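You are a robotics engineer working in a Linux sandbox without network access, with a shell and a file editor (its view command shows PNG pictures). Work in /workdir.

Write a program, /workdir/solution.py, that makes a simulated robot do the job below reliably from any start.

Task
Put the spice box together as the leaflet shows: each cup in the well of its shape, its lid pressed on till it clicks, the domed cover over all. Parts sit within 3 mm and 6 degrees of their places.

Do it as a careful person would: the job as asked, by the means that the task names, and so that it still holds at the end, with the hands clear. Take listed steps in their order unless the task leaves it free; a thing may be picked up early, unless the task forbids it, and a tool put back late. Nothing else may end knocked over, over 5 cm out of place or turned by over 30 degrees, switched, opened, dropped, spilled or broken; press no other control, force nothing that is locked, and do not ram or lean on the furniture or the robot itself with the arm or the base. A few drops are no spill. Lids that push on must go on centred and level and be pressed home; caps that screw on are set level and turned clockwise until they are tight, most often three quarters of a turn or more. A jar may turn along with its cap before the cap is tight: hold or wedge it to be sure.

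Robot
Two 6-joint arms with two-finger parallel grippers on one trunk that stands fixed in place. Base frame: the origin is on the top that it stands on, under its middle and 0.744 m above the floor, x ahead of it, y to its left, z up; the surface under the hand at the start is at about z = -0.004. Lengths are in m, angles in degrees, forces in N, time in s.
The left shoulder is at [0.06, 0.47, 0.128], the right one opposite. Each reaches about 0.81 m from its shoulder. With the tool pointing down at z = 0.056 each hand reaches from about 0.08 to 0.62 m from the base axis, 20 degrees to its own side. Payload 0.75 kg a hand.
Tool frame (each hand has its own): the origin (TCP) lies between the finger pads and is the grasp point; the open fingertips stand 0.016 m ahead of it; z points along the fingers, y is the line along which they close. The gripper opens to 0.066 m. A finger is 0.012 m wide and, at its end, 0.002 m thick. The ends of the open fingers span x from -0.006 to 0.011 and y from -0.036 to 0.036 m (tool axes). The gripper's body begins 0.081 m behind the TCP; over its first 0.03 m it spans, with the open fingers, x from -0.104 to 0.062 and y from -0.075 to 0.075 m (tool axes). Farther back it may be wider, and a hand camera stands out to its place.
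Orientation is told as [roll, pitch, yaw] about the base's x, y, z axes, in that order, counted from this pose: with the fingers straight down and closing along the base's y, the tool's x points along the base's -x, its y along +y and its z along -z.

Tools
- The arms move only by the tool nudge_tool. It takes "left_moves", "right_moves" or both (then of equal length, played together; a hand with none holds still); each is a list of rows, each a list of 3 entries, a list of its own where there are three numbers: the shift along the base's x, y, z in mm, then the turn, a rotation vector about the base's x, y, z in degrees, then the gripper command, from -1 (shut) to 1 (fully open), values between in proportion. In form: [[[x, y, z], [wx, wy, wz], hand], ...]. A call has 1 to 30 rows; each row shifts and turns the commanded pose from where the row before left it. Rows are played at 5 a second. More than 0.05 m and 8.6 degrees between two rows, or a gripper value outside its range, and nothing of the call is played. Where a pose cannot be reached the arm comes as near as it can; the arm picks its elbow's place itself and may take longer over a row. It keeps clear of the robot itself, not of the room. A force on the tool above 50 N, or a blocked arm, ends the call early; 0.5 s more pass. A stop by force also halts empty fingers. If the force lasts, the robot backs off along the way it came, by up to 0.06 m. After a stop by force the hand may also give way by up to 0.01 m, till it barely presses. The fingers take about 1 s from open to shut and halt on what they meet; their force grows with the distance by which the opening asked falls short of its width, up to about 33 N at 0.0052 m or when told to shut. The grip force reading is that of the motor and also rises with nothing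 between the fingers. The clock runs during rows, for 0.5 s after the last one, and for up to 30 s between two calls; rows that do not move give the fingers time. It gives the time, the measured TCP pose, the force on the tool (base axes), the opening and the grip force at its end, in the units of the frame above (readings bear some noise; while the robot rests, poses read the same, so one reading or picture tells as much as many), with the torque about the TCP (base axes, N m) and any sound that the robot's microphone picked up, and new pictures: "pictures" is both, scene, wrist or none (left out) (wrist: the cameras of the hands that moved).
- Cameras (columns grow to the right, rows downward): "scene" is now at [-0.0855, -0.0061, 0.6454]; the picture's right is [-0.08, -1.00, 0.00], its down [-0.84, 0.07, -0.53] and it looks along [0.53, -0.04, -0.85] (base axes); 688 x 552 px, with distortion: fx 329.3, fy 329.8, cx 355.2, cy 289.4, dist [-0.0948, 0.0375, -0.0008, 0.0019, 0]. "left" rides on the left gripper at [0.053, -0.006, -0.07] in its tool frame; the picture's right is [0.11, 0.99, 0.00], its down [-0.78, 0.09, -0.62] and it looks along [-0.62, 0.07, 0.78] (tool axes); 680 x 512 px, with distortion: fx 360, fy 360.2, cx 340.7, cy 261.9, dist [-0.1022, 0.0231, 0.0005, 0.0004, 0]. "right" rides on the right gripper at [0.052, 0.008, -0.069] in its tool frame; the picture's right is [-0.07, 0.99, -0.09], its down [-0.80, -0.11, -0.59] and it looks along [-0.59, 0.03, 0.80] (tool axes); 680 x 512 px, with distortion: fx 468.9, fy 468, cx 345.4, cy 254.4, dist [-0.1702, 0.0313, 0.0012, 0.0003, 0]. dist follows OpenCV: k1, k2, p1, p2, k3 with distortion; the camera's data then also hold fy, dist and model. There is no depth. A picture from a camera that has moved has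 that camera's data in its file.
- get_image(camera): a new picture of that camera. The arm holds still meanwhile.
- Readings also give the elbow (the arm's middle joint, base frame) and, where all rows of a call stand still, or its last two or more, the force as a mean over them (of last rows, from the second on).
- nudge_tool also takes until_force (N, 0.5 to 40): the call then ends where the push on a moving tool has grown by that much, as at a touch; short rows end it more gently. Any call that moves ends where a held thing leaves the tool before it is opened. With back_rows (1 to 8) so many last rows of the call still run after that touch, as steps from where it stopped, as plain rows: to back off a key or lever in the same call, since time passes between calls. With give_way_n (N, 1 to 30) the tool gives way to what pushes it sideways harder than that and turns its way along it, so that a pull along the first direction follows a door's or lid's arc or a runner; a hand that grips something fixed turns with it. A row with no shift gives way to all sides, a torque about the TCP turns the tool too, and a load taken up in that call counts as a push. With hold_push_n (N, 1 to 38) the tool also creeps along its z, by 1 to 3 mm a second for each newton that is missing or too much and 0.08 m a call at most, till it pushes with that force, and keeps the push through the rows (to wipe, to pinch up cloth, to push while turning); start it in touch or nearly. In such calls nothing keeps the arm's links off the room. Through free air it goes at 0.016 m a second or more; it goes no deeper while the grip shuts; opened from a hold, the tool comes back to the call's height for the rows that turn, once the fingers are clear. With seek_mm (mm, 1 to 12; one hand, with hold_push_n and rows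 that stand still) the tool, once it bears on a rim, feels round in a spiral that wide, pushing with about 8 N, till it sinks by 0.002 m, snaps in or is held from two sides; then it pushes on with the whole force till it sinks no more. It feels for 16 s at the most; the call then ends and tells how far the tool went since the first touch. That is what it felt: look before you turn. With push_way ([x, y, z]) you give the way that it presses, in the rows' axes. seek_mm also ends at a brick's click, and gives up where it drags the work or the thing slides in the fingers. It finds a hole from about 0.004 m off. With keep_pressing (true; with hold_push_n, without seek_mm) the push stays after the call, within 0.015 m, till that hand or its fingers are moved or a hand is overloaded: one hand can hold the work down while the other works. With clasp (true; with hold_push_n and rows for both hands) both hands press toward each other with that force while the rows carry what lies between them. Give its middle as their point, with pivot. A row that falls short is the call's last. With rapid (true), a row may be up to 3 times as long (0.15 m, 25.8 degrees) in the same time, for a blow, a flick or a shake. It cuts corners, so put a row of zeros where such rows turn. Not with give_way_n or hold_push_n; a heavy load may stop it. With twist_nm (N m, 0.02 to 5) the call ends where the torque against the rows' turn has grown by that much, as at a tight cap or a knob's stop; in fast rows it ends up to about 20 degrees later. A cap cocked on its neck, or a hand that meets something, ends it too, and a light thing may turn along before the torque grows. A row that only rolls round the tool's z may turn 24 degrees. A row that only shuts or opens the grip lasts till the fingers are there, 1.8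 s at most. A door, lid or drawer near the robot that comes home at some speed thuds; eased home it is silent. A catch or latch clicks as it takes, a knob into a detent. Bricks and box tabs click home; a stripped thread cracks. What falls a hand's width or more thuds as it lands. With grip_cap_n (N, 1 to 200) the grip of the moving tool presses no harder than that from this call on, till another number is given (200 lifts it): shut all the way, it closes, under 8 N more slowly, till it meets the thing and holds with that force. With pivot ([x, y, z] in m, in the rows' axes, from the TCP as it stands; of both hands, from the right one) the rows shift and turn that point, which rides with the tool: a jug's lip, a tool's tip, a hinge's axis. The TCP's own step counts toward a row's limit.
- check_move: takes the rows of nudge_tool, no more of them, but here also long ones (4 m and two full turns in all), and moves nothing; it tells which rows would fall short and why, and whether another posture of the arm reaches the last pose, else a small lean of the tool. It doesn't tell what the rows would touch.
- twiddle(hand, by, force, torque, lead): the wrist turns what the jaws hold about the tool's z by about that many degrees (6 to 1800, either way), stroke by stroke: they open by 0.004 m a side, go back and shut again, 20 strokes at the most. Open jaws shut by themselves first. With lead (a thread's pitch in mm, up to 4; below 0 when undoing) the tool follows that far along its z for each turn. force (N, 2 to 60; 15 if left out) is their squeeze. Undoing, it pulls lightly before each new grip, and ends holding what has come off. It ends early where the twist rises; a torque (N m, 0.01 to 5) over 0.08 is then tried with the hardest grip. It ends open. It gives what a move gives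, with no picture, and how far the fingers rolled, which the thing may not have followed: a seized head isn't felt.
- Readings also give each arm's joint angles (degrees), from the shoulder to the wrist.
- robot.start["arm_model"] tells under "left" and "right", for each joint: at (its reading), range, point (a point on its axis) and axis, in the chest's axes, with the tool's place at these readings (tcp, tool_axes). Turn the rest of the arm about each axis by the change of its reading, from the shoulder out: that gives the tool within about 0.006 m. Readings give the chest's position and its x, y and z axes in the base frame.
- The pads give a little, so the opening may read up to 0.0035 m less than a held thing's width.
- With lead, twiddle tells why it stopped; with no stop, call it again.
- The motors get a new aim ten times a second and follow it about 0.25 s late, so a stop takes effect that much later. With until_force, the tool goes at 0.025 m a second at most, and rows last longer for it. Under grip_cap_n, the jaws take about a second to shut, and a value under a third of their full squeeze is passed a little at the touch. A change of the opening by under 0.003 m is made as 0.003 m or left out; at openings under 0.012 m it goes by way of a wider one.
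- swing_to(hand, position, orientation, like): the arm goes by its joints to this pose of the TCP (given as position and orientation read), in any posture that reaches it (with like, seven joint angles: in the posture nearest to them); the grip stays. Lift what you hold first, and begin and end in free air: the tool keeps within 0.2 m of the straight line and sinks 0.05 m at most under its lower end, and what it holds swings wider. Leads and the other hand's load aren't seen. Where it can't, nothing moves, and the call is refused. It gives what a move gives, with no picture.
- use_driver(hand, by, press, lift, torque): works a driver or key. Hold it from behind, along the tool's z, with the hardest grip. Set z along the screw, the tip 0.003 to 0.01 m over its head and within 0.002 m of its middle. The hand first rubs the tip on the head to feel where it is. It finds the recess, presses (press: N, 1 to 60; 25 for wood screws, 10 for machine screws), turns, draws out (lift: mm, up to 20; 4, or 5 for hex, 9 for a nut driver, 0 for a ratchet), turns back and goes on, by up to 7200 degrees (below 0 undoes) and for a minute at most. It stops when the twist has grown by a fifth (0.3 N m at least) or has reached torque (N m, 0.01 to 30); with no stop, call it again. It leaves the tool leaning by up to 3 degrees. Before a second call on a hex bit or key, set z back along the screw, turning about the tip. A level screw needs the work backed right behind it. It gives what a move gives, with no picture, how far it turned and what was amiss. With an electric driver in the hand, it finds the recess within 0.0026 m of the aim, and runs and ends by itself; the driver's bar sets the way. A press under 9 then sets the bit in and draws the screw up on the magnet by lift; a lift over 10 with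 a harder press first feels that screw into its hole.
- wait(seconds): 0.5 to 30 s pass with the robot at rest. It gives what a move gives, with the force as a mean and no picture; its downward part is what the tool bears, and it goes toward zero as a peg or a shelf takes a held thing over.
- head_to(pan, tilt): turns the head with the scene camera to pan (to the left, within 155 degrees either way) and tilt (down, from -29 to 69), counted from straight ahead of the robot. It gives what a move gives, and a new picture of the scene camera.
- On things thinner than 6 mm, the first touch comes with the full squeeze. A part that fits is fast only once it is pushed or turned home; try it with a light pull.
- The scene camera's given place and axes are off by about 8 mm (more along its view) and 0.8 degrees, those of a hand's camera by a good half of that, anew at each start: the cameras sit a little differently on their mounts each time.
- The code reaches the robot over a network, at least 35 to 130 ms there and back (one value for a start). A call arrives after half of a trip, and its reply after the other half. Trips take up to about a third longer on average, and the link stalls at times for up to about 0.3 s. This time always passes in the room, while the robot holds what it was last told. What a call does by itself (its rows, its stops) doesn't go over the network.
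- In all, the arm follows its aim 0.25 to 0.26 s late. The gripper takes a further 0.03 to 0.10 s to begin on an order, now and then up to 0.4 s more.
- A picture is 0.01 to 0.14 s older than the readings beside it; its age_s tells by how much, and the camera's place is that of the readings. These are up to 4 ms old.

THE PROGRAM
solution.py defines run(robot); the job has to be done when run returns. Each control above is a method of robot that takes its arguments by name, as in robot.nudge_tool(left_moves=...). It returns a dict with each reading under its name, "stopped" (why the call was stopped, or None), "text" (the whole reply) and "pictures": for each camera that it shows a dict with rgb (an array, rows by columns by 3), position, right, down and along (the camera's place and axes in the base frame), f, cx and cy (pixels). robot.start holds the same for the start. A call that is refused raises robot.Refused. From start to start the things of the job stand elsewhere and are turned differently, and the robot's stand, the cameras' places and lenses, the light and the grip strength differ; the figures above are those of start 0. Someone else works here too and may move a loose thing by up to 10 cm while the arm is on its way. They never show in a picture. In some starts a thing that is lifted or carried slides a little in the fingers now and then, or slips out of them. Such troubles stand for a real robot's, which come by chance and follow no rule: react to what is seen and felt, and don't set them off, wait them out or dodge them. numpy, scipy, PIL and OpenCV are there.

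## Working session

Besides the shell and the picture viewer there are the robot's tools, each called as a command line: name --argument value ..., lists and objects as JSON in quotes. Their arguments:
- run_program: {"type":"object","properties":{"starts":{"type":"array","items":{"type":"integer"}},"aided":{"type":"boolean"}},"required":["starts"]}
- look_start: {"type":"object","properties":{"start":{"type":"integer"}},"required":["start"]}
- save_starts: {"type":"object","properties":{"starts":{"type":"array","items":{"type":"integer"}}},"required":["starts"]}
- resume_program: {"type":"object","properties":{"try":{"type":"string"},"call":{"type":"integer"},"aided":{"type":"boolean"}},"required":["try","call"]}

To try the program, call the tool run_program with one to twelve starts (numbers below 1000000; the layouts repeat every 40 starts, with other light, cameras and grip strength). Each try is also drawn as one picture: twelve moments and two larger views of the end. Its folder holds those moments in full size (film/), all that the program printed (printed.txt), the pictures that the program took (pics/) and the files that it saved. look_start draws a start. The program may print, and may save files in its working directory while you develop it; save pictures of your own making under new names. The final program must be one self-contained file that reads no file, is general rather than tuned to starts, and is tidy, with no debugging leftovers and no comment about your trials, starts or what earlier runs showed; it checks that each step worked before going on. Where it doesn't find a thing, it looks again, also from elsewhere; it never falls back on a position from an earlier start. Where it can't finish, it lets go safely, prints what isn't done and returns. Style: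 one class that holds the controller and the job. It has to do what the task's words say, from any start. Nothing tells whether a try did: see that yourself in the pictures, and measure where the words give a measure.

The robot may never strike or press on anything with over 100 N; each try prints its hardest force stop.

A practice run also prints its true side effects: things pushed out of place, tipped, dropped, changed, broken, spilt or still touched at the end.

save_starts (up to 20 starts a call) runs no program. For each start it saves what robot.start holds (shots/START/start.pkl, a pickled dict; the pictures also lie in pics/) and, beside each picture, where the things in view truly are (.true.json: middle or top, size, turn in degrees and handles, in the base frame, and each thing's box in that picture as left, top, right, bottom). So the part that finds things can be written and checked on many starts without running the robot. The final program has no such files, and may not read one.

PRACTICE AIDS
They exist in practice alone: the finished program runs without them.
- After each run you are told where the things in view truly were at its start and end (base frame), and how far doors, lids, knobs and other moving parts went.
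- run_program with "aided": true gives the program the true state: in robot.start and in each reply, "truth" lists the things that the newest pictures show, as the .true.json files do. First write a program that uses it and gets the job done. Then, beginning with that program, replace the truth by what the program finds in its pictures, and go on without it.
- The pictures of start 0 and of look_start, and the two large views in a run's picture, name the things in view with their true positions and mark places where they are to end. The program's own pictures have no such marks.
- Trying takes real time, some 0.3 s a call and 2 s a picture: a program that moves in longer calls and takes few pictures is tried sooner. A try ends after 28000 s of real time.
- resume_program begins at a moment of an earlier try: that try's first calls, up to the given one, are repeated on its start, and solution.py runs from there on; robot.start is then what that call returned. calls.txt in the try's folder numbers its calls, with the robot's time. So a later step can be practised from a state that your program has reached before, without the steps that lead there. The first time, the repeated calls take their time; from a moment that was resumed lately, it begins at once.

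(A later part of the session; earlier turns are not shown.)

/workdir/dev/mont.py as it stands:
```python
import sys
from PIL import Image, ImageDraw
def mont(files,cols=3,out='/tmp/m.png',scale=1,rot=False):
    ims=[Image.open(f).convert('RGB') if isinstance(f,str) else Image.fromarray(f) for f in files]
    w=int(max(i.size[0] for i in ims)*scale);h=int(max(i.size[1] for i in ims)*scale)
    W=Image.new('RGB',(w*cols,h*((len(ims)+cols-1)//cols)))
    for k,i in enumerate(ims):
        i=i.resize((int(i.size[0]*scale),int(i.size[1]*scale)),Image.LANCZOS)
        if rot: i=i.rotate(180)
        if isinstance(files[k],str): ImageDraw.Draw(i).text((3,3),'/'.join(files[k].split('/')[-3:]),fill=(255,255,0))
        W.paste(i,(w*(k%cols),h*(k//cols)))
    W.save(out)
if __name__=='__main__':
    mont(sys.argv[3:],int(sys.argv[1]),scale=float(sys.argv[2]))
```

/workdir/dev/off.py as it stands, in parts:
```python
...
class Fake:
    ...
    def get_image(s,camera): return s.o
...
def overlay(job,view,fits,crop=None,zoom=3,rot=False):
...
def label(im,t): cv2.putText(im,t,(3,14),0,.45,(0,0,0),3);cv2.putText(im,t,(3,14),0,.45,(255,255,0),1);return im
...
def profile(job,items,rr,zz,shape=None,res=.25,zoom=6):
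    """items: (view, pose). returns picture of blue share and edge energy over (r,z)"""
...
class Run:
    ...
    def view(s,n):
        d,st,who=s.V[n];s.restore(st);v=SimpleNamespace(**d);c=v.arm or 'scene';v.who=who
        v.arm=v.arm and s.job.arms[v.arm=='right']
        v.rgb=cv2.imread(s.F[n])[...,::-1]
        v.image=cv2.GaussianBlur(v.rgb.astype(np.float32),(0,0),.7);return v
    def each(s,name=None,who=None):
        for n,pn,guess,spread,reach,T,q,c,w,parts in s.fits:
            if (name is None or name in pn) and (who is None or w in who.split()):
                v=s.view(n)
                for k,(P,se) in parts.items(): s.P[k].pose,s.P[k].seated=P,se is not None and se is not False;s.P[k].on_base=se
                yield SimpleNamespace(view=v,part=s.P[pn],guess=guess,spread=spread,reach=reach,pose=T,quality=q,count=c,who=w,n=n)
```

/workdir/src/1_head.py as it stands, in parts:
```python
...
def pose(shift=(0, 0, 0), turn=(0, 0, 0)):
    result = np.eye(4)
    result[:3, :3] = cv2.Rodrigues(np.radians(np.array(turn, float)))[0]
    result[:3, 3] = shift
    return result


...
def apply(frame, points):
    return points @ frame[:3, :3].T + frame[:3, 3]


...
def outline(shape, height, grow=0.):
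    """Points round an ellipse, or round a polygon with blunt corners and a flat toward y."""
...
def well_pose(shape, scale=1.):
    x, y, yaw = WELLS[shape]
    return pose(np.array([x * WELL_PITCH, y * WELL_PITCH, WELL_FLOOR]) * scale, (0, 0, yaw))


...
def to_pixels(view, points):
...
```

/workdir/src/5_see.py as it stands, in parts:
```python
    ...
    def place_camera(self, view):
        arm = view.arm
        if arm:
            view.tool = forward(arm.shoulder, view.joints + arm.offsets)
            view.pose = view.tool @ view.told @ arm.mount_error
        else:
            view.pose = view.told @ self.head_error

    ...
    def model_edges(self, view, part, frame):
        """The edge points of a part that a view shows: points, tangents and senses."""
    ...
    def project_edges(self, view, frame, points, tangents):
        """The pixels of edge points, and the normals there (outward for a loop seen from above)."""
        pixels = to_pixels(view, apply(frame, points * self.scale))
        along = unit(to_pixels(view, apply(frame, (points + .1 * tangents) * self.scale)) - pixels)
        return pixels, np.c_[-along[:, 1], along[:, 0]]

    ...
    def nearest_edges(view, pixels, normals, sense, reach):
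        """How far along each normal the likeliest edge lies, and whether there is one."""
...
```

```bash
cd /workdir && head -120 runs/009_start1/notes.txt | cut -c1-200; tail -1 runs/009_start1/notes.txt
```

```text
50 98s adjust [0.4 0.4 0.4 0.4 0.4 0.4 0.5 0.4 0.3 0.5 0.4 0.3 0.4 0.5 0.4 0.5 0.4] scale 0.998 table -5.2
50 98s adjust [0.4 0.4 0.4 0.4 0.4 0.4 0.5 0.4 0.3 0.5 0.4 0.3 0.4 0.5 0.4 0.5 0.4] scale 0.998 table -5.2
71 141s PLAN square cup right e0.2 lean-0 final [194.4  68.6] [366.8 -84.1] 0.2s
71 141s take right square cup [ 0.   4.  33.9][ 127.3 -127.3    0. ]
76 152s   track square cup q0.80/163 [0.2 1.  1. ] [0.1 0.  0.3] z0.1
77 154s   settle 1 [-0.3 -0.4 -1.2] [ 0.   0.  -0.2]
78 154s   track square cup q0.76/155 [ 0.2  0.2 -0. ] [ 0.3  0.  -0. ] z0.1
79 156s   settle 1 [-0.5 -0.2 -0.5] [ 0.1  0.1 -0.2]
81 158s   held 28 q0.74/110 [ 0.2  0.1 -1.3] [-0.4  0.4 -0.1] pinch [ 2.  -0.3  7.3] w33.5
82 160s put_in right [366.8 -84.1  -1.2][  0.    0.  -81.3]
83 162s   TEXT ['stopped in row 5 (right hand): the held thing left the tool; the commanded pose is now the measured one']
83 162s   !! put_in stopped in row 5 (right hand): the held thing left the tool; the commanded pose is now the measured one
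83 162s recover
93 177s PLAN square cup right e0.2 lean-0 final [196.1  66. ] [366.8 -84.1] 0.2s
93 177s take right square cup [ 0.   4.  33.9][ 127.3 -127.3    0. ]
98 189s   track square cup q0.78/160 [0.5 1.  1. ] [0.  0.1 0.3] z-0.0
99 191s   settle 1 [-1.3  0.8 -2.4] [-0.1 -0.  -0.1]
100 191s   track square cup q0.79/161 [0.1 0.1 0.2] [ 0.1  0.  -0. ] z0.2
101 193s   settle 1 [ 0.1 -0.2 -0.7] [ 0.1  0.  -0.2]
103 194s   held 28 q0.76/115 [ 0.3  0.1 -0.2] [0.2 0.3 0.9] pinch [ 2.9 -0.1  7.6] w33.5
104 196s put_in right [366.8 -84.1  -1.2][  0.    0.  -81.3]
106 200s   held 1 q0.88/141 [-0.5 -0.1  0.7] [-0.3 -0.  -1.1] pinch [ 3.4 -0.1  6.8] w33.5
106 200s   track base q0.94/81 [ 0.4 -0.1 -0.6] [ 0.2 -0.   0.1] z-0.6
111 206s   settle 5 [ 0.5 -0.8 -0.3] [-0.2 -0.2 -0.4]
112 206s   held 28 q0.79/126 [ 0.3  0.3 -0.6] [0.2 0.3 0.2] pinch [3.  0.  7.4] w33.5
112 206s   track base q0.93/70 [ 0.1  0.1 -0.1] [0.1 0.  0. ] z-0.7
114 209s   settle 2 [ 0.7 -0.1 -0.7] [-0.2 -0.   0.1]
117 212s   settle 3 [ 0.  -0.4  0.1] [-0.2 -0.   0. ]
118 214s   lower 2.0 [0.4 0.2 3.1] [ 0.3 -0.3  0.3] F [-2.8 -4.6  5.8]
119 217s   lower 4.0 [0.1 0.3 7.3] [ 0.3 -0.3 -0. ] F [ 0.8 -0.4 13.8]
122 221s   settle 3 [1.6 2.3 2.9] [ 0.3 -0.3 -0.1]
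123 221s   held 28 q0.76/115 [-0.2 -0.5 -0.2] [-0.4 -0.3  0. ] pinch [ 3.3 -0.2  7.6] w33.5
126 225s   settle 3 [-0.2 -0.1  0.7] [ 0.2 -0.  -0.4]
127 227s   lower 2.0 [2.  1.9 6.4] [ 0.5 -0.5 -0.3] F [-0.7 -0.9  8. ]
128 228s   settle 1 [ 0.1 -0.7 -0.2] [ 0.  -0.1 -0.3]
129 228s   held 28 q0.80/123 [0.2 0.  0.1] [-0.2  0.1  0.7] pinch [ 3.1 -0.2  7.5] w33.5
131 231s   settle 2 [ 0.4 -0.2  0. ] [-0.2  0.  -0.2]
132 234s   lower 2.0 [2.6 2.2 6.4] [ 0.7 -0.6 -0.2] F [ 3.2  4.2 12. ]
133 235s   settle 1 [ 0.1  0.6 -0.2] [-0.2  0.   0. ]
134 235s   held 28 q0.76/114 [0.3 0.1 0.3] [ 0.2 -0.1 -0.8] pinch [ 2.9 -0.2  7.2] w33.5
135 237s   settle 1 [-0.1  0.3  0. ] [ 0.  -0.2 -0.4]
136 239s   lower 2.0 [0.2 1.5 6.7] [ 0.6 -0.3 -0.1] F [-5.  -6.   8.8]
137 240s   settle 1 [0.1 0.1 0.6] [-0.2  0.1 -0.1]
138 240s   held 28 q0.77/119 [ 0.1 -0.  -0.4] [-0.2  0.3  0.6] pinch [ 2.6 -0.2  7.6] w33.5
145 248s   settle 7 [ 0.3 -0.1  0.3] [ 0.2 -0.2 -0. ]
146 250s   lower 2.0 [0.3 0.7 5.8] [ 0.4 -0.2  0.2] F [ 3.9  3.4 11.4]
150 255s   settle 4 [-0.9 -1.1 -2. ] [-0.3  0.3 -0. ]
151 255s   held 28 q0.73/96 [ 0.3  0.2 -4.7] [ 0.7 -0.3 -0.6] pinch [ 2.5 -0.3 12.3] w33.5
159 264s   settle 8 [0.  0.4 0.6] [ 0.1  0.2 -0. ]
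160 267s   lower 2.0 [2.  2.6 6.2] [ 0.8 -0.6  0.1] F [ 4.9  5.8 11.2]
161 268s   settle 1 [ 0.4  0.5 -0.4] [-0.1 -0.  -0. ]
162 268s   held 28 q0.80/123 [-0.9  0.1  0.3] [-0.   0.5  0.3] pinch [ 3.2 -0.1 12. ] w33.5
166 273s   settle 4 [ 0.4 -0.1  1.3] [ 0.  -0.1 -0.3]
167 276s   lower 2.0 [0.7 2.9 6.9] [ 0.6 -0.5 -0.1] F [2.2 1.8 9.9]
168 277s   settle 1 [-1.2 -0.3  0.9] [-0.1  0.1 -0.1]
169 277s   held 28 q0.80/123 [0.2 0.  0.2] [-0.  -0.2  0. ] pinch [ 3.  -0.1 11.8] w33.5
177 286s   settle 8 [-0.7  0.1 -0. ] [-0.1  0.   0. ]
178 288s   lower 2.0 [1.8 2.3 6.7] [ 0.6 -0.5  0.1] F [1.8 2.6 9.5]
179 289s   settle 1 [-0.  -0.5 -0. ] [ 0.1  0.  -0. ]
180 289s   held 28 q0.79/121 [-0.3 -0.  -0.1] [ 0.   0.1 -0. ] pinch [ 3.3 -0.1 11.9] w33.5
188 298s   settle 8 [-0.2 -1.8 -0.7] [-0.3  0.2 -0.1]
189 300s   lower 2.0 [ 2.1 -1.1  3. ] [-0.1 -0.3 -0.3] F [-2.3 -3.2  8.8]
190 303s   lower 4.0 [0.6 0.5 6.6] [ 0.6 -0.3 -0.1] F [ 0.7  0.7 14.9]
192 306s   settle 2 [-1.  -1.1 -2.9] [-0.4  0.3  0.1]
193 306s   held 28 q0.80/122 [ 0.7  0.  -0.5] [-0.1 -0.3 -0.1] pinch [ 2.7 -0.2 12.4] w33.5
201 315s   settle 8 [-0.1  1.   3.3] [ 0.4 -0.2 -0.1]
202 318s   lower 2.0 [1.5 2.  6.3] [ 0.5 -0.5 -0. ] F [-0.7  0.2  7.8]
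203 320s   settle 1 [1.9 1.5 1.9] [-0.2 -0.1  0. ]
204 320s   held 1 q0.81/123 [-0.4 -0.3  0.5] [-0.1  0.1 -0.1] pinch [ 3.1 -0.4 11.9] w33.5
212 328s   settle 8 [ 0.2  0.7 -2.2] [ 0.1 -0.1  0. ]
213 330s   lower 2.0 [1.3 2.7 6.8] [ 0.8 -0.5  0.2] F [ 6.7  7.5 11.3]
214 331s   settle 1 [-0.3 -0.   1.2] [-0.1  0.  -0.1]
215 331s   held 28 q0.80/123 [-0.1 -0.3 -0.2] [-0.3 -0.2  0.1] pinch [ 3.3 -0.6 12. ] w33.5
220 337s   settle 5 [0.3 0.1 1. ] [ 0.2 -0.2 -0. ]
221 339s   lower 2.0 [1.6 1.9 6.8] [ 0.9 -0.7  0.1] F [0.4 0.8 8.3]
222 340s   settle 1 [-0.7 -0.8 -0.3] [-0.1  0.1 -0. ]
223 340s   held 28 q0.76/117 [-0.1  0.6  0.2] [ 0.3  0.6 -0.1] pinch [ 3.1 -0.2 11.8] w33.5
226 344s   settle 3 [-0.4 -0.1  0.4] [ 0.1  0.  -0.1]
227 347s   lower 2.0 [2.3 1.8 6.8] [ 0.9 -0.6  0. ] F [-1.9 -2.1 10.3]
228 348s   settle 1 [ 1.1 -1.3 -1.1] [-0.4  0.2  0.1]
229 348s   held 28 q0.81/127 [ 0.3  0.2 -0.4] [ 0.  -0.3  0. ] pinch [ 3.  -0.1 12.2] w33.5
237 357s   settle 8 [ 0.6 -0.2  0. ] [-0.  -0.1 -0. ]
238 359s   lower 2.0 [1.  1.4 6.5] [ 0.7 -0.4 -0. ] F [ 2.  -1.8 10.5]
239 360s   settle 1 [-1.2 -0.9 -1.6] [-0.3  0.3 -0.1]
240 360s   held 1 q0.80/123 [-0.3 -0.4  0.3] [-0.3  0.3 -0. ] pinch [ 3.1 -0.3 12. ] w33.5
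240 360s   !! put_in the square cup does not go in
240 360s recover
244 364s PLAN square cup right e0.0 lean0 final [363.7 -82.2] [367.4 -84. ] 0.0s
244 364s put_in right [367.4 -84.   -1.8][  0.    0.  -81.2]
246 366s   held 1 q0.86/139 [-0.1  0.4  0.3] [ 0.2 -0.3  0. ] pinch [ 3.3  0.  11.7] w33.5
246 366s   track base q0.98/90 [-1.6 -3.  -0. ] [ 0.2 -0.  -1.7] z-0.7
247 368s   settle 1 [ 0.1  0.4 -2.4] [-0.3  0.2  0.3]
248 368s   held 28 q0.80/122 [-0.2 -0.4 -0.2] [0.  0.4 0. ] pinch [ 3.4 -0.4 11.9] w33.5
248 368s   track base q0.99/74 [-0.  -0.1 -0.2] [ 0.3 -0.1 -0. ] z-0.9
249 370s   settle 1 [ 0.3  0.6 -0.6] [-0.3 -0.1  0.1]
257 378s   settle 8 [ 0.4 -0.7 -0.5] [-0.1 -0.   0.1]
258 380s   lower 2.0 [1.3 0.7 6.4] [ 0.5 -0.3  0.1] F [-1.9 -2.  13.1]
260 382s   settle 2 [2.4 1.8 1.8] [ 0.4 -0.3  0.1]
261 382s   held 28 q0.79/124 [ 1.   0.3 -0.1] [-0.2 -0.8 -0.1] pinch [ 2.7 -0.1 12. ] w33.5
269 391s   settle 8 [-0.5  0.4 -0.3] [-0.2  0.2  0. ]
270 394s   lower 2.0 [1.1 0.2 2.7] [ 0.3 -0.2 -0.1] F [5.  7.3 9. ]
271 396s   lower 4.0 [-0.1  0.1  6.8] [ 0.5 -0.3  0.2] F [-2.3 -1.  12.3]
279 406s   settle 8 [1.4 1.3 3.3] [ 0.6 -0.3 -0.2]
280 406s   held 28 q0.74/113 [-0.3 -0.1  0.1] [-0.1  0.6 -0. ] pinch [ 2.8 -0.1 12. ] w33.5
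286 413s   settle 6 [-0.3  0.3 -0.6] [ 0.2 -0.2  0. ]
287 416s   lower 2.0 [0.9 2.5 6.9] [ 0.8 -0.5  0. ] F [ 2.7  3.3 10.1]
289 418s   settle 2 [-1.3 -0.7 -1. ] [-0.3  0.2  0.2]
290 418s   held 1 q0.82/125 [-0.   0.1 -0.1] [ 0.3 -0.1  0.2] pinch [ 2.9 -0.1 12. ] w33.5
298 426s   settle 8 [1.1 0.6 1. ] [ 0.2 -0.1  0. ]
299 429s   lower 2.0 [1.4 1.5 6.7] [ 0.6 -0.4 -0.2] F [1.1 0.4 8.3]
300 430s   settle 1 [0.6 1.1 1.9] [-0.   0.1  0.2]
301 430s   held 1 q0.82/131 [-0.5  0.1  0.2] [-0.1  0.3 -0.1] pinch [ 3.2  0.1 11.8] w33.5
304 433s   settle 3 [-0.1 -0.   1.2] [-0. -0.  0.]
305 436s   lower 2.0 [0.4 1.2 3.1] [ 0.4 -0.3  0.1] F [-4.1 -5.4  3.9]
306 439s   lower 4.0 [0.7 0.6 6.8] [ 0.7 -0.6 -0. ] F [ 2.5  4.1 12.2]
310 443s   settle 4 [-1.  -1.6 -2.4] [-0.4  0.3 -0.1]
311 443s   held 28 q0.81/124 [ 0.6 -0.2 -0.3] [ 0.  -0.5  0. ] pinch [ 2.8 -0.2 12.1] w33.5
319 452s   settle 8 [ 0.4 -0.6 -0.4] [-0.2 -0.1  0.2]
320 455s   lower 2.0 [1.7 2.2 6.5] [ 0.6 -0.3 -0.1] F [-0.5 -0.7  9.3]
321 456s   settle 1 [ 1.1 -0.1  1.1] [ 0.3 -0.2 -0.1]
669 860s real 692
```

```bash
cd /workdir && cat dev/x3.py; cut -c1-220 runs/004_start0/printed.txt | head -70
```

```text
def run(robot):
    x=Y(robot)
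    x.setup({'left':np.array([1.16,-0.88,0.49,-2.84,0.31,-1.39]),'right':np.array([0.86,-0.45,0.19,-0.7,-1.75,0.74])})
    def tool(p,yaw,tilt=0,tip=(4,0,16)):
        R=rv([0,0,yaw])@rv([0,-tilt,0])@R0;return H(R,np.array(p,float)-R@np.array(tip,float))
    try:
        for h in SH: x.park(h)
        both=lambda t:(x.pic('left',t),x.pic('right',t))
        x.move('left',tool([275,90,150],-72,40),joint=True)
        x.move('left',tool([275,90,45],-72,40))
        h='right'
        Ld=x.obj('hexagonal copper lid')[:3,3]
        x.move(h,tool(Ld+[0,0,150],87),joint=True)
        x.move(h,tool(Ld+[0,0,45],87));both('hover');x.call('wait',seconds=2);both('hover')
        Ld=x.obj('hexagonal copper lid')[:3,3];print(Ld)
        for z in (25,25,25,9,9): x.move(h,tool(Ld+[0,0,z],87),step=6)
        both('atlid');x.grip(h,0);both('gripped')
        x.move(h,tool(Ld+[0,0,60],87),step=10);both('lifted')
        x.move(h,tool([300,20,75],87));both('show')
        x.move(h,tool([300,20,75],87,35));both('show')
        x.move(h,tool([300,20,75],87,0))
        Cp=x.obj('hexagonal spice cup')[:3,3];print(Cp)
        for z in (60,60,60,52,52): x.move(h,tool(Cp+[0,0,z],60),step=6)
        both('above')
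        for z in (46,44,42,41,40,39,38): x.move(h,tool(Cp+[0,0,z],60),step=3,tag='down%d'%z);both('down')
        for i in range(14):
            o=x.lgo(h,H(t=[0,0,-2])@x.C[h],still=3,tag='press');print(i,x.true(h)[:3,3],o['right_mean force'],o['right_wrist_torque'],[l for l in o['text'].split('\n') if not l.startswith(('left_','right','chest','head'))])
            if i%3==2: both('press')
            if o['right_mean force'][2]>36: break
        x.e[h]*=0
        x.lgo(h,H(t=[0,0,2*i])@x.C[h]);x.grip(h,25);both('released')
        x.move(h,tool(Cp+[0,0,80],60),step=6);x.grip(h,66);both('after')
        Cv=x.obj('domed cover')[:3,3]
        x.move(h,tool(Cp+[0,0,140],60))
        x.move('left',tool([275,-20,70],-88,40))
        x.move(h,tool(Cv+[0,0,130],60));both('cover');x.call('wait',seconds=2);both('cover');Cv=x.obj('domed cover')[:3,3]
        for z in (105,105,74,74): x.move(h,tool(Cv+[0,0,z],60),step=6)
        both('atcover');x.grip(h,0);both('gripped')
        x.move(h,tool(Cv+[0,0,150],60),step=10);both('lifted')
        x.move(h,tool(Cv+[0,0,150],90,30),step=10);both('tilted');x.pic('scene')
        x.move(h,tool(Cv+[0,0,150],60),step=10);both('lifted')
        x.move(h,tool(Cv+[0,0,74],60),step=6);x.grip(h,66)
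        x.move(h,tool(Cv+[0,0,150],60),step=10)
        x.move('left',tool([275,170,150],-90,50))
        for yaw in (0,90,180):
            x.move(h,tool([275,-130,120],yaw));x.pic('left','gripper')
    finally:
        x.save()
l  dq [-66.2  21.    1.7 -18.4 -60.5  32.5] err [ 0.07  0.55  0.21  1.05 -0.43 -1.4 ] off [ 0.39  0.15  0.48 -0.   -0.64 -0.31] xyz [ 2.4   1.29 -5.37] [-0.4, -1.5, 3.7] 0.0659 []
l  dq [ -0.1  11.1   9.5 -35.5 -17.2  37.9] err [ 0.23 -0.26  0.04  2.49 -0.12 -2.76] off [ 0.32 -0.4   0.27 -1.06 -0.21  1.09] xyz [2.27 2.34 0.66] [1.4, -0.7, 5.1] 0.0659 []
r  dq [ 69.5  54.4 -53.5   0.5   0.4 -26.8] err [ 0.09 -0.11  0.16  0.28  0.37 -0.19] off [ 0.07 -0.17  1.07 -0.19 -0.81  0.66] xyz [-2.49 -0.79  0.09] [-6.7, -11.2, -2.0] 0.0659 []
r  dq [ -0.1   3.9  13.9  -0.3 -18.2   0.2] err [-0.24 -0.07  0.52 -0.35 -0.27  0.26] off [-0.02 -0.07  0.91 -0.48 -1.18  0.86] xyz [ 1.94 -3.04 -2.01] [0.8, 1.6, 4.2] 0.0659 []
[305. -45.  -4.]
r  dq [ 0.2  1.5  1.1  0.3 -2.7 -0.3] err [ 0.25 -0.1   0.19 -0.02 -0.08 -0.09] off [ 0.21 -0.    0.39 -0.13 -0.92  0.6 ] xyz [-2.12  0.54 -0.08] [1.0, 0.7, 3.8] 0.0659 []
r  dq [-0.3  0.1 -0.2  0.   0.1  0.1] err [-0.12 -0.   -0.27  0.13  0.24 -0.01] off [-0.04  0.09  0.2  -0.11 -0.84  0.69] xyz [0.81 0.24 1.33] [-6.4, -8.8, 0.5] 0.0659 []
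r  dq [ 0.1  0.   0.3 -0.1 -0.2  0. ] err [ 0.04 -0.05  0.54 -0.   -0.48  0.19] off [ 0.08  0.1   0.47 -0.24 -1.08  0.7 ] xyz [-0.88 -0.85 -2.18] [2.5, 1.9, 3.2] 0.0659 []
r  dq [-0.   1.3  0.5  0.  -1.9 -0.2] err [ 0.01 -0.12  0.08 -0.26 -0.17 -0.37] off [ 0.04  0.15 -0.07 -0.23 -0.6   0.51] xyz [ 0.81 -0.04  0.67] [0.6, 1.5, 4.0] 0.0659 []
r  dq [-0.   0.1 -0.1  0.3  0.2  0.4] err [-0.03  0.13 -0.72  0.15  0.77  0.35] off [ 0.03  0.27 -0.16  0.02 -0.43  0.87] xyz [0.32 1.03 2.32] [-6.3, -10.0, 2.1] 0.0659 []
grip 0 0.0115 32.7 41.4
r  dq [ 0.1 -3.7 -3.4 -0.3  7.2 -0.4] err [-0.04 -0.    0.22 -0.09 -0.34 -0.2 ] off [ 0.06  0.12  0.61 -0.28 -0.95  0.52] xyz [ 0.57 -0.23 -1.09] [1.3, 1.9, -5.7] 0.0115 []
r  dq [  3.9  12.4 -25.9   0.1  13.6   4. ] err [-2.31  0.87  0.89 -0.9   0.94  0.15] off [ 0.1   0.13  0.38 -0.19 -0.61  0.73] xyz [ 19.   -18.01 -12.79] [-10.0, -32.5, -9.7] 0.0115 []
STOPPED nudge_tool  stopped in row 7 (right hand): the force on the tool passed its limit at 50 N (the readings are from after the stop); the commanded pose is now the measured one
r  dq [ -4.1 -22.4  43.7  29.2 -52.  -25.4] err [  3.24   9.85 -15.84 -17.83  20.16  17.15] off [ 2.41 -0.75 -0.51  0.72 -1.59  0.58] xyz [ -4.1    2.23 -31.13] [-4.3, -11.9, -0.4] 0.0115 []
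r  dq [  3.1  11.7 -28.8 -10.5  30.9   8.1] err [-1.09  3.96 -1.72  7.   -2.09 -7.61] off [ -0.83 -10.51  15.3   18.64 -21.89 -16.57] xyz [ -7.52  15.67 -27.94] [-7.8, -25.4, -6.0] 0.0115 []
[314.  13.  -4.]
r  dq [-0.7 -3.4  4.4 -7.  -1.1 32.8] err [-1.79  1.7  -1.59 10.5   3.08 -6.7 ] off [  0.26 -14.45  17.02  11.55 -19.8   -8.96] xyz [-19.43   4.68  -4.5 ] [7.5, 14.3, -1.5] 0.0115 []
r  dq [  1.8  -1.7   1.6 -10.5  -3.1   6.7] err [-0.24 -1.1   1.42  2.32 -1.05 -1.43] off [  2.05 -16.15  18.6    0.9  -22.93  -2.26] xyz [-5.58  1.79  3.26] [10.4, 16.9, -0.2] 0.0115 []
r  dq [ 0.2  1.1 -1.4 -2.3  1.   1.4] err [-0.13  0.62 -1.99  0.53  1.04 -0.52] off [  2.28 -15.06  17.18  -1.45 -21.87  -0.83] xyz [1.19 3.54 4.43] [-7.9, -16.7, -1.7] 0.0115 []
r  dq [ 0.1 -0.4  3.1 -0.5 -2.4  0.5] err [-0.03 -0.46  1.97  0.28 -1.14  0.03] off [  2.41 -15.67  19.17  -1.99 -22.91  -0.32] xyz [-2.3  -3.04 -5.77] [11.0, 18.0, -1.4] 0.0115 []
r  dq [ 0.   0.5 -2.  -0.3  1.1 -0. ] err [ 0.18  0.45 -1.85 -0.56  1.1  -0.05] off [  2.45 -15.22  17.2   -2.27 -21.77  -0.35] xyz [1.69 2.81 5.37] [-8.3, -15.9, -1.7] 0.0115 []
r down46 dq [-0.2 -0.2  2.6  0.6 -2.1  0.1] err [-0.12 -0.85  1.73  0.25 -1.21 -0.17] off [  2.27 -15.66  19.06  -1.71 -22.86  -0.35] xyz [-0.71 -2.02 -0.79] [9.3, 16.7, 1.9] 0.0115 []
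r down44 dq [ 0.1  0.9 -1.5 -0.3  0.9  0.2] err [-0.06  0.65 -1.42  0.17  0.83  0.23] off [  2.39 -14.81  17.33  -1.96 -21.65  -0.18] xyz [1.04 2.03 1.1 ] [-8.6, -15.0, -1.3] 0.0115 []
r down42 dq [ 0.1 -0.6  1.7 -0.2 -1.1 -0.2] err [ 0.11 -0.82  0.97 -0.36 -0.76 -0.15] off [  2.45 -15.46  18.75  -2.14 -22.48  -0.41] xyz [-0.05 -0.48  2.87] [9.1, 16.8, 3.3] 0.0115 []
r down41 dq [-0.1  0.9 -0.9  0.4  0.6  0.2] err [-0.05  0.43 -1.61  0.26  1.24  0.03] off [  2.34 -14.64  17.79  -1.77 -21.71  -0.25] xyz [0.54 1.92 4.2 ] [-8.6, -14.3, 4.9] 0.0115 []
r down40 dq [ 0.1 -0.4  1.7 -0.3 -1.4 -0. ] err [ 0.07 -1.03  1.14 -0.06 -1.04  0.15] off [  2.39 -15.07  19.39  -2.04 -22.95  -0.28] xyz [-0.36  0.21  3.99] [7.6, 13.7, 6.6] 0.0115 []
r down39 dq [-0.1  1.1 -1.   0.1  0.9 -0.2] err [ 0.03  0.35 -1.65 -0.05  1.38 -0.26] off [  2.32 -14.04  18.26  -1.97 -21.9   -0.43] xyz [0.74 1.64 5.21] [-8.2, -12.7, 12.9] 0.0115 []
r down38 dq [-0.  -0.3  1.8  0.  -1.5  0.3] err [-0.15 -1.09  1.01  0.44 -1.06 -0.04] off [  2.3  -14.39  19.91  -1.93 -23.28  -0.17] xyz [0.25 0.7  5.3 ] [4.7, 10.7, 11.9] 0.0115 []
0 [316.15  17.16  55.21] [5.62, 10.55, 13.66] [-0.13, 0.02, 0.13] ['t: 67.1', 'stops so far: 1, the hardest at 50 N']
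1 [316.15  17.16  55.21] [-1.2, -1.44, 12.71] [-0.01, 0.0, 0.14] ['t: 68.5', 'stops so far: 1, the hardest at 50 N']
2 [316.15  17.26  55.12] [3.09, 7.17, 16.66] [-0.12, 0.07, 0.07] ['t: 69.9', 'stops so far: 1, the hardest at 50 N']
3 [316.15  17.26  55.03] [2.48, 5.83, 17.91] [-0.1, 0.1, 0.08] ['t: 71.4', 'stops so far: 1, the hardest at 50 N']
4 [316.14  17.56  54.65] [2.78, 5.43, 19.2] [-0.12, 0.1, 0.08] ['t: 72.8', 'stops so far: 1, the hardest at 50 N']
5 [316.15  17.66  54.36] [1.8, 4.09, 20.31] [-0.1, 0.14, 0.08] ['t: 74.1', 'stops so far: 1, the hardest at 50 N']
6 [316.24  17.76  54.27] [1.61, 3.45, 22.35] [-0.11, 0.25, 0.07] ['t: 75.7', 'stops so far: 1, the hardest at 50 N']
7 [316.45  17.76  53.77] [1.64, 3.15, 24.32] [-0.15, 0.31, 0.08] ['t: 77.0', 'stops so far: 1, the hardest at 50 N']
8 [316.54  17.86  53.8 ] [2.38, 3.98, 25.02] [-0.18, 0.32, 0.03] ['t: 78.4', 'stops so far: 1, the hardest at 50 N']
9 [316.74  17.96  53.7 ] [1.77, 3.86, 27.14] [-0.18, 0.35, 0.05] ['t: 79.9', 'stops so far: 1, the hardest at 50 N']
10 [316.94  18.16  53.61] [1.32, 3.04, 28.79] [-0.25, 0.42, 0.1] ['t: 81.3', 'stops so far: 1, the hardest at 50 N']
11 [317.23  18.56  53.92] [0.74, 1.79, 30.17] [-0.23, 0.44, 0.06] ['t: 82.7', 'stops so far: 1, the hardest at 50 N']
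12 [317.53  18.87  53.84] [1.72, 2.96, 32.85] [-0.3, 0.45, 0.06] ['t: 84.2', 'stops so far: 1, the hardest at 50 N']
13 [317.93  18.97  53.76] [0.39, -0.12, 33.29] [-0.29, 0.44, 0.06] ['t: 85.6', 'stops so far: 1, the hardest at 50 N']
grip 25 0.0255 0.2 87.9
r  dq [ 0.5  0.2 -7.6 -0.3  8.9 -0.2] err [ 0.18  2.81 -1.07 -0.25  1.05  0.26] off [  2.52 -13.64  18.92  -2.1  -21.93   0.1 ] xyz [ -1.64  -1.24 -21.28] [-9.6, -16.9, -1.2] 0.0255 []
grip 66 0.0655 0.1 92.2
r  dq [ -0.2  -1.3 -13.3   0.3  11.8  -0.3] err [-0.06  1.27 -2.8   0.17  1.41  0.12] off [  2.32 -16.45  20.    -1.84 -23.02  -0.17] xyz [1.19 2.3  2.24] [-10.0, -18.5, -6.3] 0.0655 []
STOPPED nudge_tool  stopped in row 6 (left hand): the force on the tool passed its limit at 50 N (the readings are from after the stop) (hand on the other arm); the commanded pose is now the measured one
l  dq [ -3.6  14.7 -26.5  15.5  16.3  -8.8] err [ 8.02 -3.97  8.81 -3.43 -4.64  0.01] off [ 0.66  0.75  0.31 -1.33  0.23  1.07] xyz [ 49.92  62.95 -12.55] [-1.4, 3.0, -0.9] 0.0659 []
r  dq [ -8.9 -52.6  82.4   1.3 -31.7 -12.5] err [ -5.42  -1.29  13.39  -3.84 -16.23  -2.59] off [  9.21 -16.1   22.62  -0.49 -26.64   3.1 ] xyz [ 14.22 -41.28 -56.58] [4.4, 9.8, 22.0] 0.0655 []
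r  dq [ 1.8 -2.5 -4.4  3.8 10.9 -1. ] err [-0.7   0.46  3.39 -1.84  0.35 -1.5 ] off [ 14.63 -14.86   9.2    3.39 -10.34   5.69] xyz [ -8.96 -20.8  -17.7 ] [0.3, -0.2, -4.9] 0.0655 []
r  dq [ 0.7 -0.5 -3.4  1.8 -0.4  1.5] err [-0.45 -0.99 -0.33  1.99  2.16 -1.16] off [ 15.34 -15.34   5.78   5.25 -10.76   7.19] xyz [-6.97 -0.57  6.56] [0.5, -1.2, -5.6] 0.0655 []
r  dq [ 0.4  3.8  4.  -2.  -8.6  1.2] err [ 0.42  1.71 -1.06 -0.18 -0.02  0.97] off [ 15.79 -14.36   6.11   3.23 -12.93   8.35] xyz [ 2.74  4.68 -3.69] [1.6, 0.4, 3.4] 0.0655 []
r  dq [-0.4 -1.7  1.1  0.2  0.  -1. ] err [-0.57 -0.75  0.34  0.09 -0.53 -0.77] off [ 15.37 -16.05   7.16   3.41 -12.92   7.38] xyz [ 1.94 -1.65  2.1 ] [5.5, 5.9, -0.5] 0.0655 []
grip 0 0.0215 32.7 111.7
r  dq [  0.5  -4.6 -10.4  -0.1  15.9   0.6] err [-0.22 -2.01  2.4   0.38 -0.16 -0.47] off [ 15.87 -15.07   6.69   3.35 -12.58   7.95] xyz [-8.96 -7.98 -2.52] [0.8, 0.7, -7.5] 0.0215 []
r  dq [-20.4  -8.4  12.   30.8 -12.5 -62.2] err [  7.61  -1.76  -0.55 -15.98  -6.63  16.39] off [ 16.09 -13.09   4.29   2.96 -12.42   8.42] xyz [14.04 -7.67 -2.36] [-0.4, 1.5, 2.5] 0.0215 []
r  dq [ 13.   12.2 -13.8 -15.2  19.2  46.3] err [ -3.18   3.48  -0.69   8.48   7.25 -13.24] off [  8.47 -11.32   4.87  19.12  -5.62  -7.98] xyz [-23.37  -1.66  -8.92] [-4.9, -5.4, -4.3] 0.0215 []
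r  dq [  3.2   2.1  10.6  -8.5 -22.8  13.2] err [-3.23  1.82 -3.24  6.11  2.06 -2.11] off [ 11.65 -14.79   5.53  10.53 -13.03   5.27] xyz [7.25 9.94 6.61] [-0.6, 0.1, 8.0] 0.0215 []
grip 66 0.0651 0.1 125.1
r  dq [ 3.2 -7.4 -6.7 -6.1 13.4  2.2] err [-1.6  -3.09  3.62  1.88 -2.41 -1.79] off [ 14.85 -16.59   8.77   4.39 -15.21   7.42] xyz [-6.81 -8.09 -3.46] [0.3, -0.4, -4.9] 0.0651 []
l  dq [ 18.7 -28.1  20.7 -16.6  24.   35.2] err [ 6.72  1.91 -4.88  1.01  8.21  1.52] off [-7.43  4.64 -8.49  2.18  4.75  0.84] xyz [25.18 15.46 17.94] [7.9, -5.2, 0.3] 0.0659 []
r  dq [ 15.9  26.9 -26.6  -1.9   1.6  76.1] err [ -6.34  -7.82   8.58  24.79  -1.59 -16.69] off [ 16.47 -13.55   5.17   2.49 -12.77   9.22] xyz [-47.02  -1.23  26.1 ] [-5.1, -7.6, -3.1] 0.0651 []
r  dq [  7.1   8.   -8.9 -24.8   1.7 -72.5] err [ 14.62   0.16  -3.55 -24.65   1.15  27.6 ] off [ 22.82  -5.83  -3.4  -22.61 -11.19  25.91] xyz [-11.7   34.17  34.47] [4.0, 10.4, 0.8] 0.0651 []
r  dq [ -14.4   -1.2    4.9   24.7   -1.5 -117.4] err [  4.55 -12.4   21.99 -21.86 -37.39  18.29] off [  8.2   -5.97   0.16   2.36 -12.33  -1.69] xyz [20.01  9.04  0.89] [3.4, 9.2, 0.0] 0.0651 []
```

```bash
cd /workdir/dev && cat > show.py <<'E'
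"""show.py run n1 n2 ... : pictures with the best fit of each part"""
from off import *
R=Run(sys.argv[1]);job=R.job;ims=[];N=[int(a) for a in sys.argv[2:] if a.isdigit()];crop='c' in sys.argv
for n in N:
    best={}
    for f in R.fits:
        if f[0]==n and f[6]>=best.get(f[1],(0,)*7)[6]: best[f[1]]=f
    v=R.view(n);im=v.rgb.copy();t='%d %s'%(n,v.who)
    if len(best)>3: best=dict([max(best.items(),key=lambda e:e[1][6])])
    for name,f in best.items():
        for k,(P,se) in f[9].items(): R.P[k].pose,R.P[k].seated,R.P[k].on_base=P,se is not None,se
        P,Tn,D=job.model_edges(v,R.P[name],f[5]);t+=' %s %.2f'%(name,f[6])
        if crop: ims.append(label(overlay(job,v,[(R.P[name],f[5])],480,rot=bool(v.arm)),'%d %s %.2f'%(n,name,f[6])))
        if len(P):
            u,nn=job.project_edges(v,f[5],P,Tn);m,fo=job.nearest_edges(v,u,nn,D,1.)
            for a,g in zip(u,fo&(abs(m)<1.3)): cv2.circle(im,tuple(np.round(a*16).astype(int)),14,(0,255,0) if g else (255,0,255),-1,cv2.LINE_AA,4)
    if not crop: ims.append(label(im[::-1,::-1].copy() if v.arm else cv2.resize(im,(680,512)),t))
mont(ims,min(len(ims),4 if crop else 3 if len(ims)!=4 else 2))
E
python3 show.py 009_start1 76 78 103 106 112 151
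```

```text
(no output)
```

View /tmp/m.png

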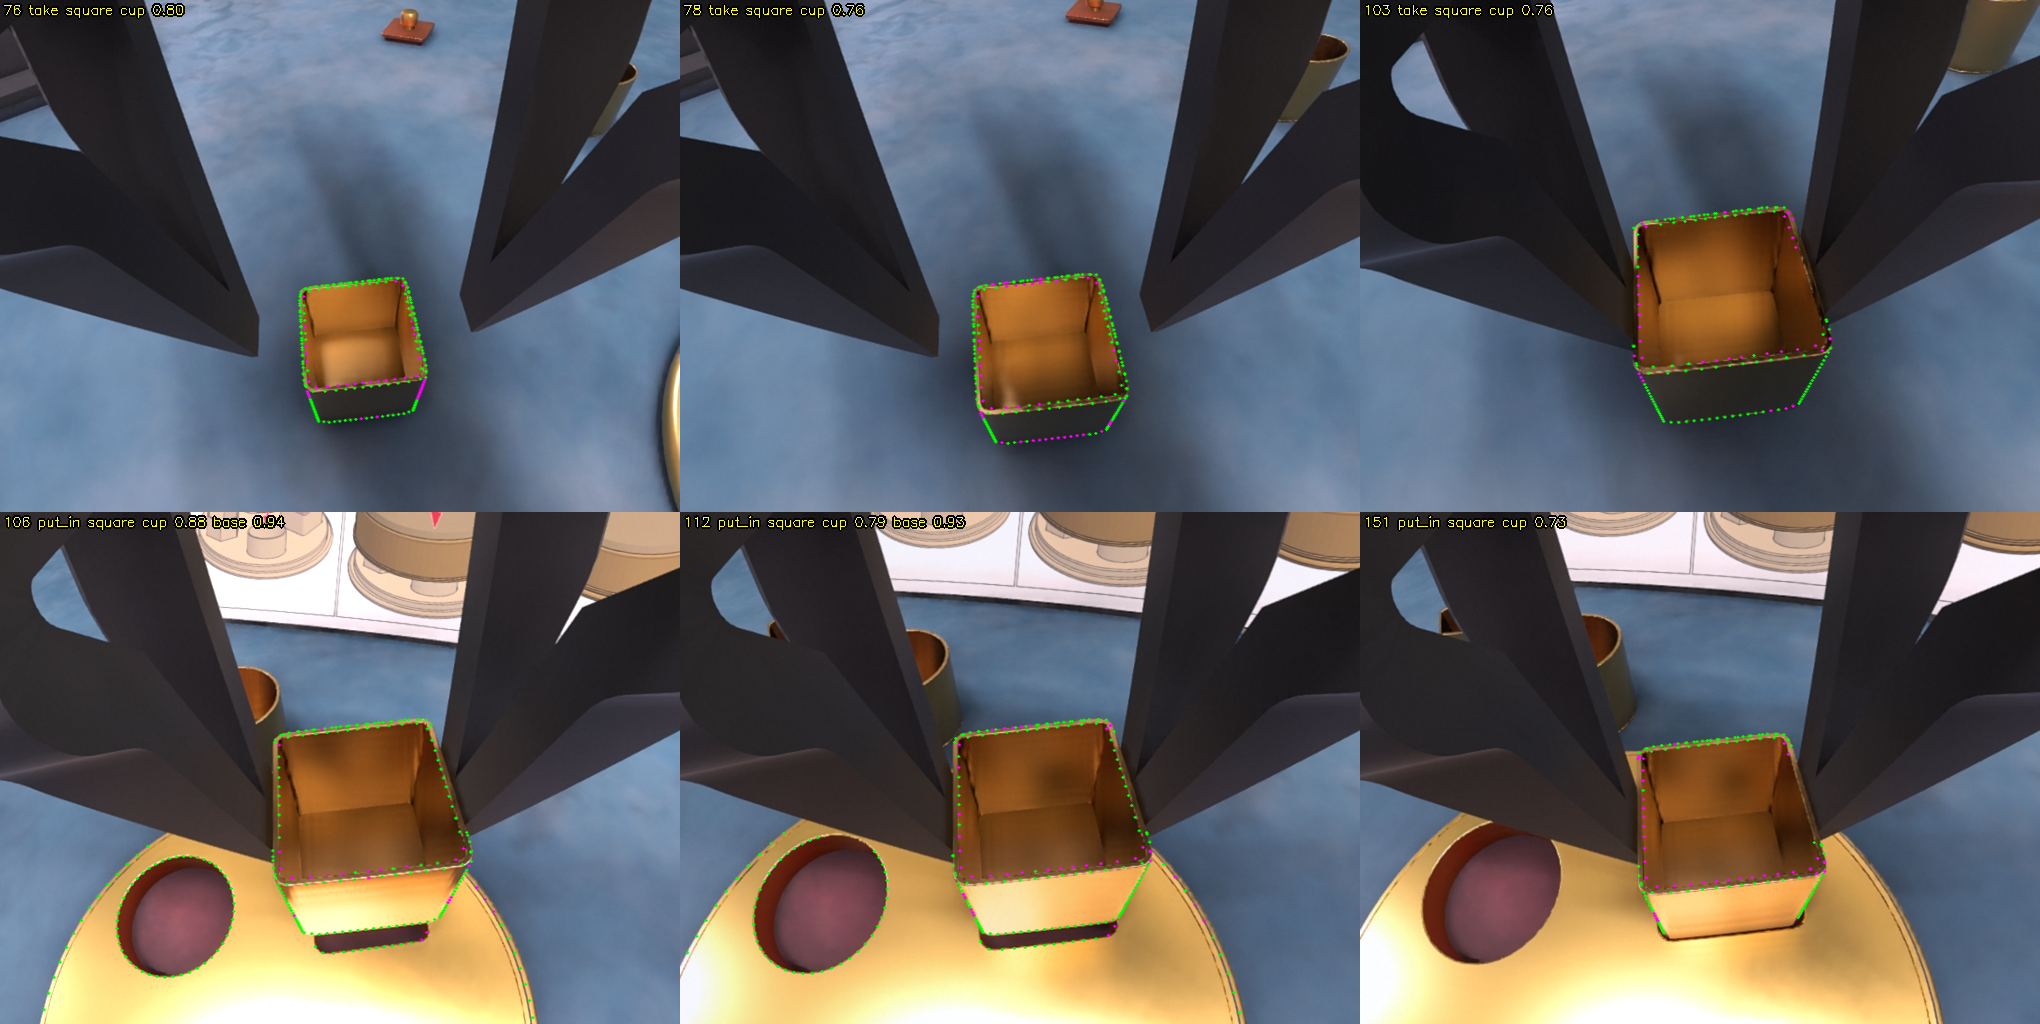

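```bash
cd /workdir/dev && cat > g6.py <<'E'
from off import *
R=Run('009_start1');job=R.job;F=list(R.each(who='calibration_views'));v=R.view(106)
for f in F: job.place_camera(f.view)
ims=[]
for sh in ('round','square'): ims+=profile(job,[(f.view,job.base.pose@well_pose(sh,job.scale)@pose((0,0,-4))) for f in F],(-4,5),(-2,20),sh,zoom=7)[1:]
for n in (112,151):
    v=R.view(n);im=cv2.resize(v.rgb[0:260,440:680],None,fx=2.4,fy=2.4,interpolation=cv2.INTER_CUBIC)
    for z,c in ((16,(0,255,0)),(10,(0,255,255)),(7,(255,255,255)),(4,(0,0,255))):
        for u in to_pixels(v,apply(job.base.pose@well_pose('oval',job.scale),outline('oval',z-4,1.))): cv2.circle(im,tuple(((u-[440,0]+.5)*2.4).astype(int)),1,c,-1)
    ims.append(im)
mont(ims,4)
E
python3 g6.py
cat > /workdir/solution.py <<'E'
def run(robot):
    def go(d,g=-1,n=3):
        o=robot.nudge_tool(right_moves=[[d,[0,0,0],g]]+[[[0,0,0],[0,0,0],g]]*n)
        print(o['right_position'],o['right_contact_force'],o['right_grip_width'],[l for l in o['text'].split('\n') if not l.startswith(('left','right','chest','head','t:'))])
    go([0,0,0])
    for i in range(6): go([0,0,-3])
    go([0,0,20]);go([0,0,0],.5,6);go([0,0,40],.5);robot.get_image(camera='right')
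E
```

```text
(no output)
```

View /tmp/m.png

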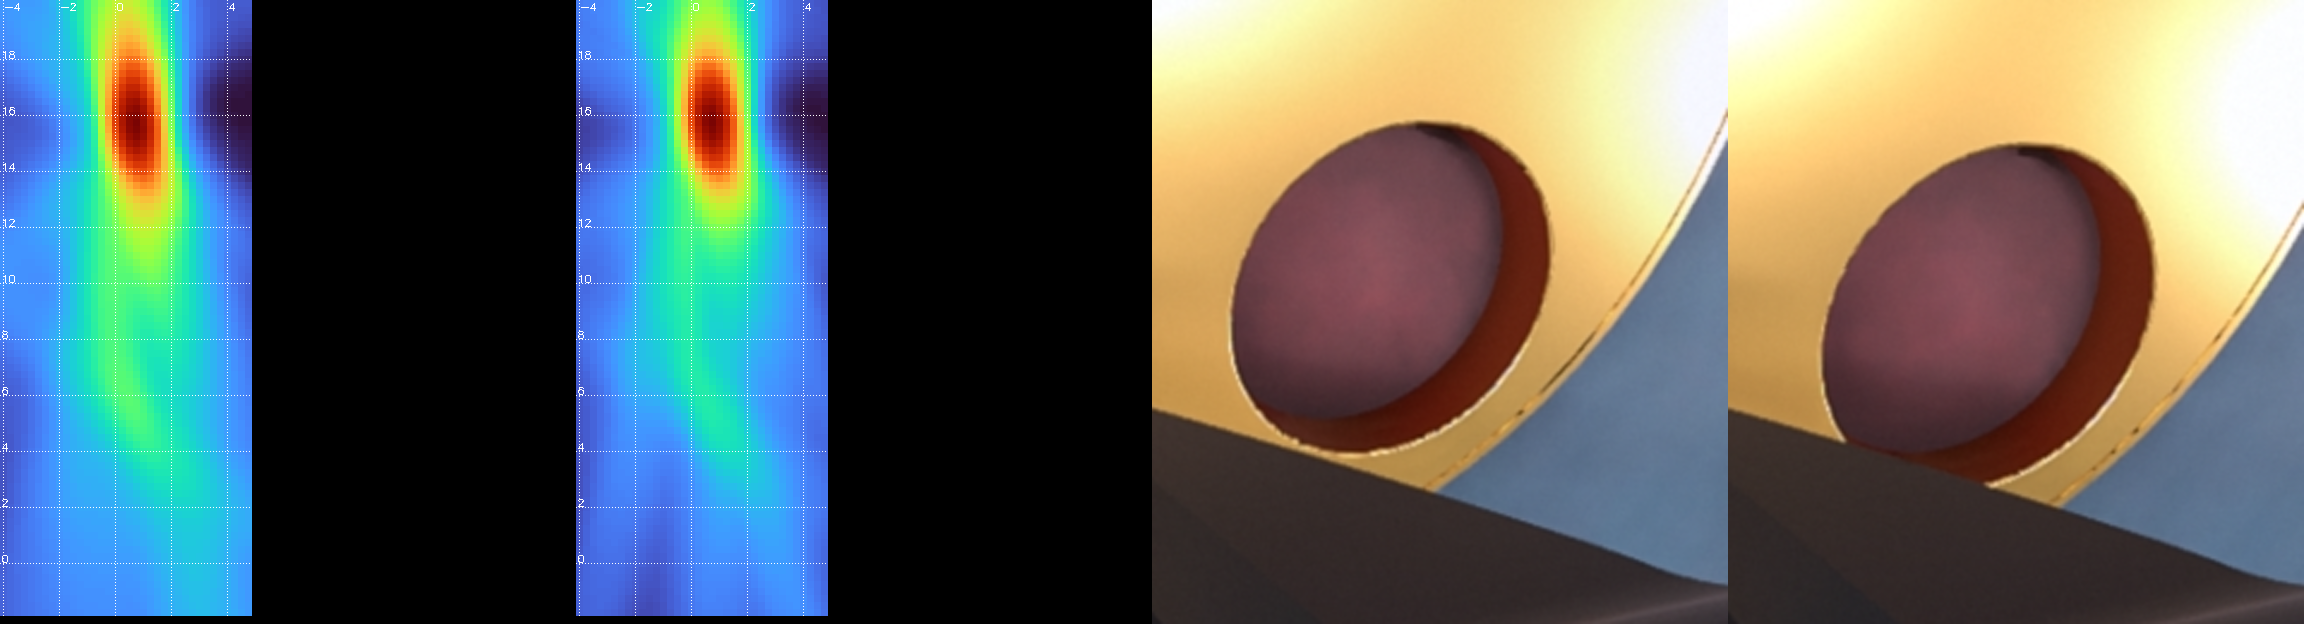

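resume_program --try "009_start1" --call 119

```text
start 1: the program ran to its end; ended at 232 s after 11 calls; force stops 0; side effects: the hand isn't clear of sb cup square; picture: runs/010_start1/film.png
truly, at the start (base frame, m): spice box base middle [0.331, -0.061, 0.002], turned -82.0 degrees; round spice cup middle [0.442, -0.034, 0.011], turned 119.0 degrees; square spice cup middle [0.195, 0.066, 0.011], turned -110.0 degrees; hexagonal spice cup middle [0.474, 0.017, 0.011], turned 148.0 degrees; oval spice cup middle [0.385, 0.142, 0.011], turned 175.0 degrees; domed cover middle [0.334, -0.351, 0.042], turned 45.0 degrees; round copper lid middle [0.134, -0.328, 0.004], turned 97.0 degrees; square copper lid middle [0.357, 0.293, 0.004], turned -139.0 degrees; hexagonal copper lid middle [0.282, -0.193, 0.004], turned 69.0 degrees; oval copper lid middle [0.161, -0.228, 0.004], turned -7.0 degrees; leaflet middle [0.603, -0.193, 0.127], turned -103.0 degrees
truly, at the end (base frame, m): spice box base middle [0.331, -0.061, 0.002], turned -82.0 degrees; round spice cup middle [0.442, -0.034, 0.011], turned 119.0 degrees; square spice cup middle [0.368, -0.087, 0.016], turned -172.0 degrees; hexagonal spice cup middle [0.474, 0.017, 0.011], turned 148.0 degrees; oval spice cup middle [0.385, 0.142, 0.011], turned 175.0 degrees; domed cover middle [0.334, -0.351, 0.042], turned 45.0 degrees; round copper lid middle [0.134, -0.328, 0.004], turned 97.0 degrees; square copper lid middle [0.357, 0.293, 0.004], turned -139.0 degrees; hexagonal copper lid middle [0.282, -0.193, 0.004], turned 69.0 degrees; oval copper lid middle [0.161, -0.228, 0.004], turned -7.0 degrees; leaflet middle [0.603, -0.193, 0.127], turned -103.0 degrees
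[0.3716, -0.0868, 0.0356] [1.1, -0.5, 13.3] 0.0335 []
[0.3718, -0.0869, 0.0344] [1.0, 0.1, 15.5] 0.0335 []
[0.3718, -0.0869, 0.0343] [1.1, -0.4, 20.0] 0.0335 []
[0.3719, -0.087, 0.0331] [-1.0, -1.7, 20.2] 0.0335 []
[0.3719, -0.0867, 0.0311] [-3.4, -5.0, 22.8] 0.0335 []
[0.3717, -0.0868, 0.0298] [-1.7, -0.7, 25.6] 0.0335 []
[0.3717, -0.0868, 0.0298] [-1.7, -3.5, 30.5] 0.0335 []
[0.3718, -0.0868, 0.0298] [-4.9, -8.1, 4.9] 0.0335 []
[0.3705, -0.0912, 0.0257] [-4.3, -9.2, 5.7] 0.0489 []
[0.3675, -0.0909, 0.0505] [-0.6, -0.8, -6.5] 0.0494 []
```

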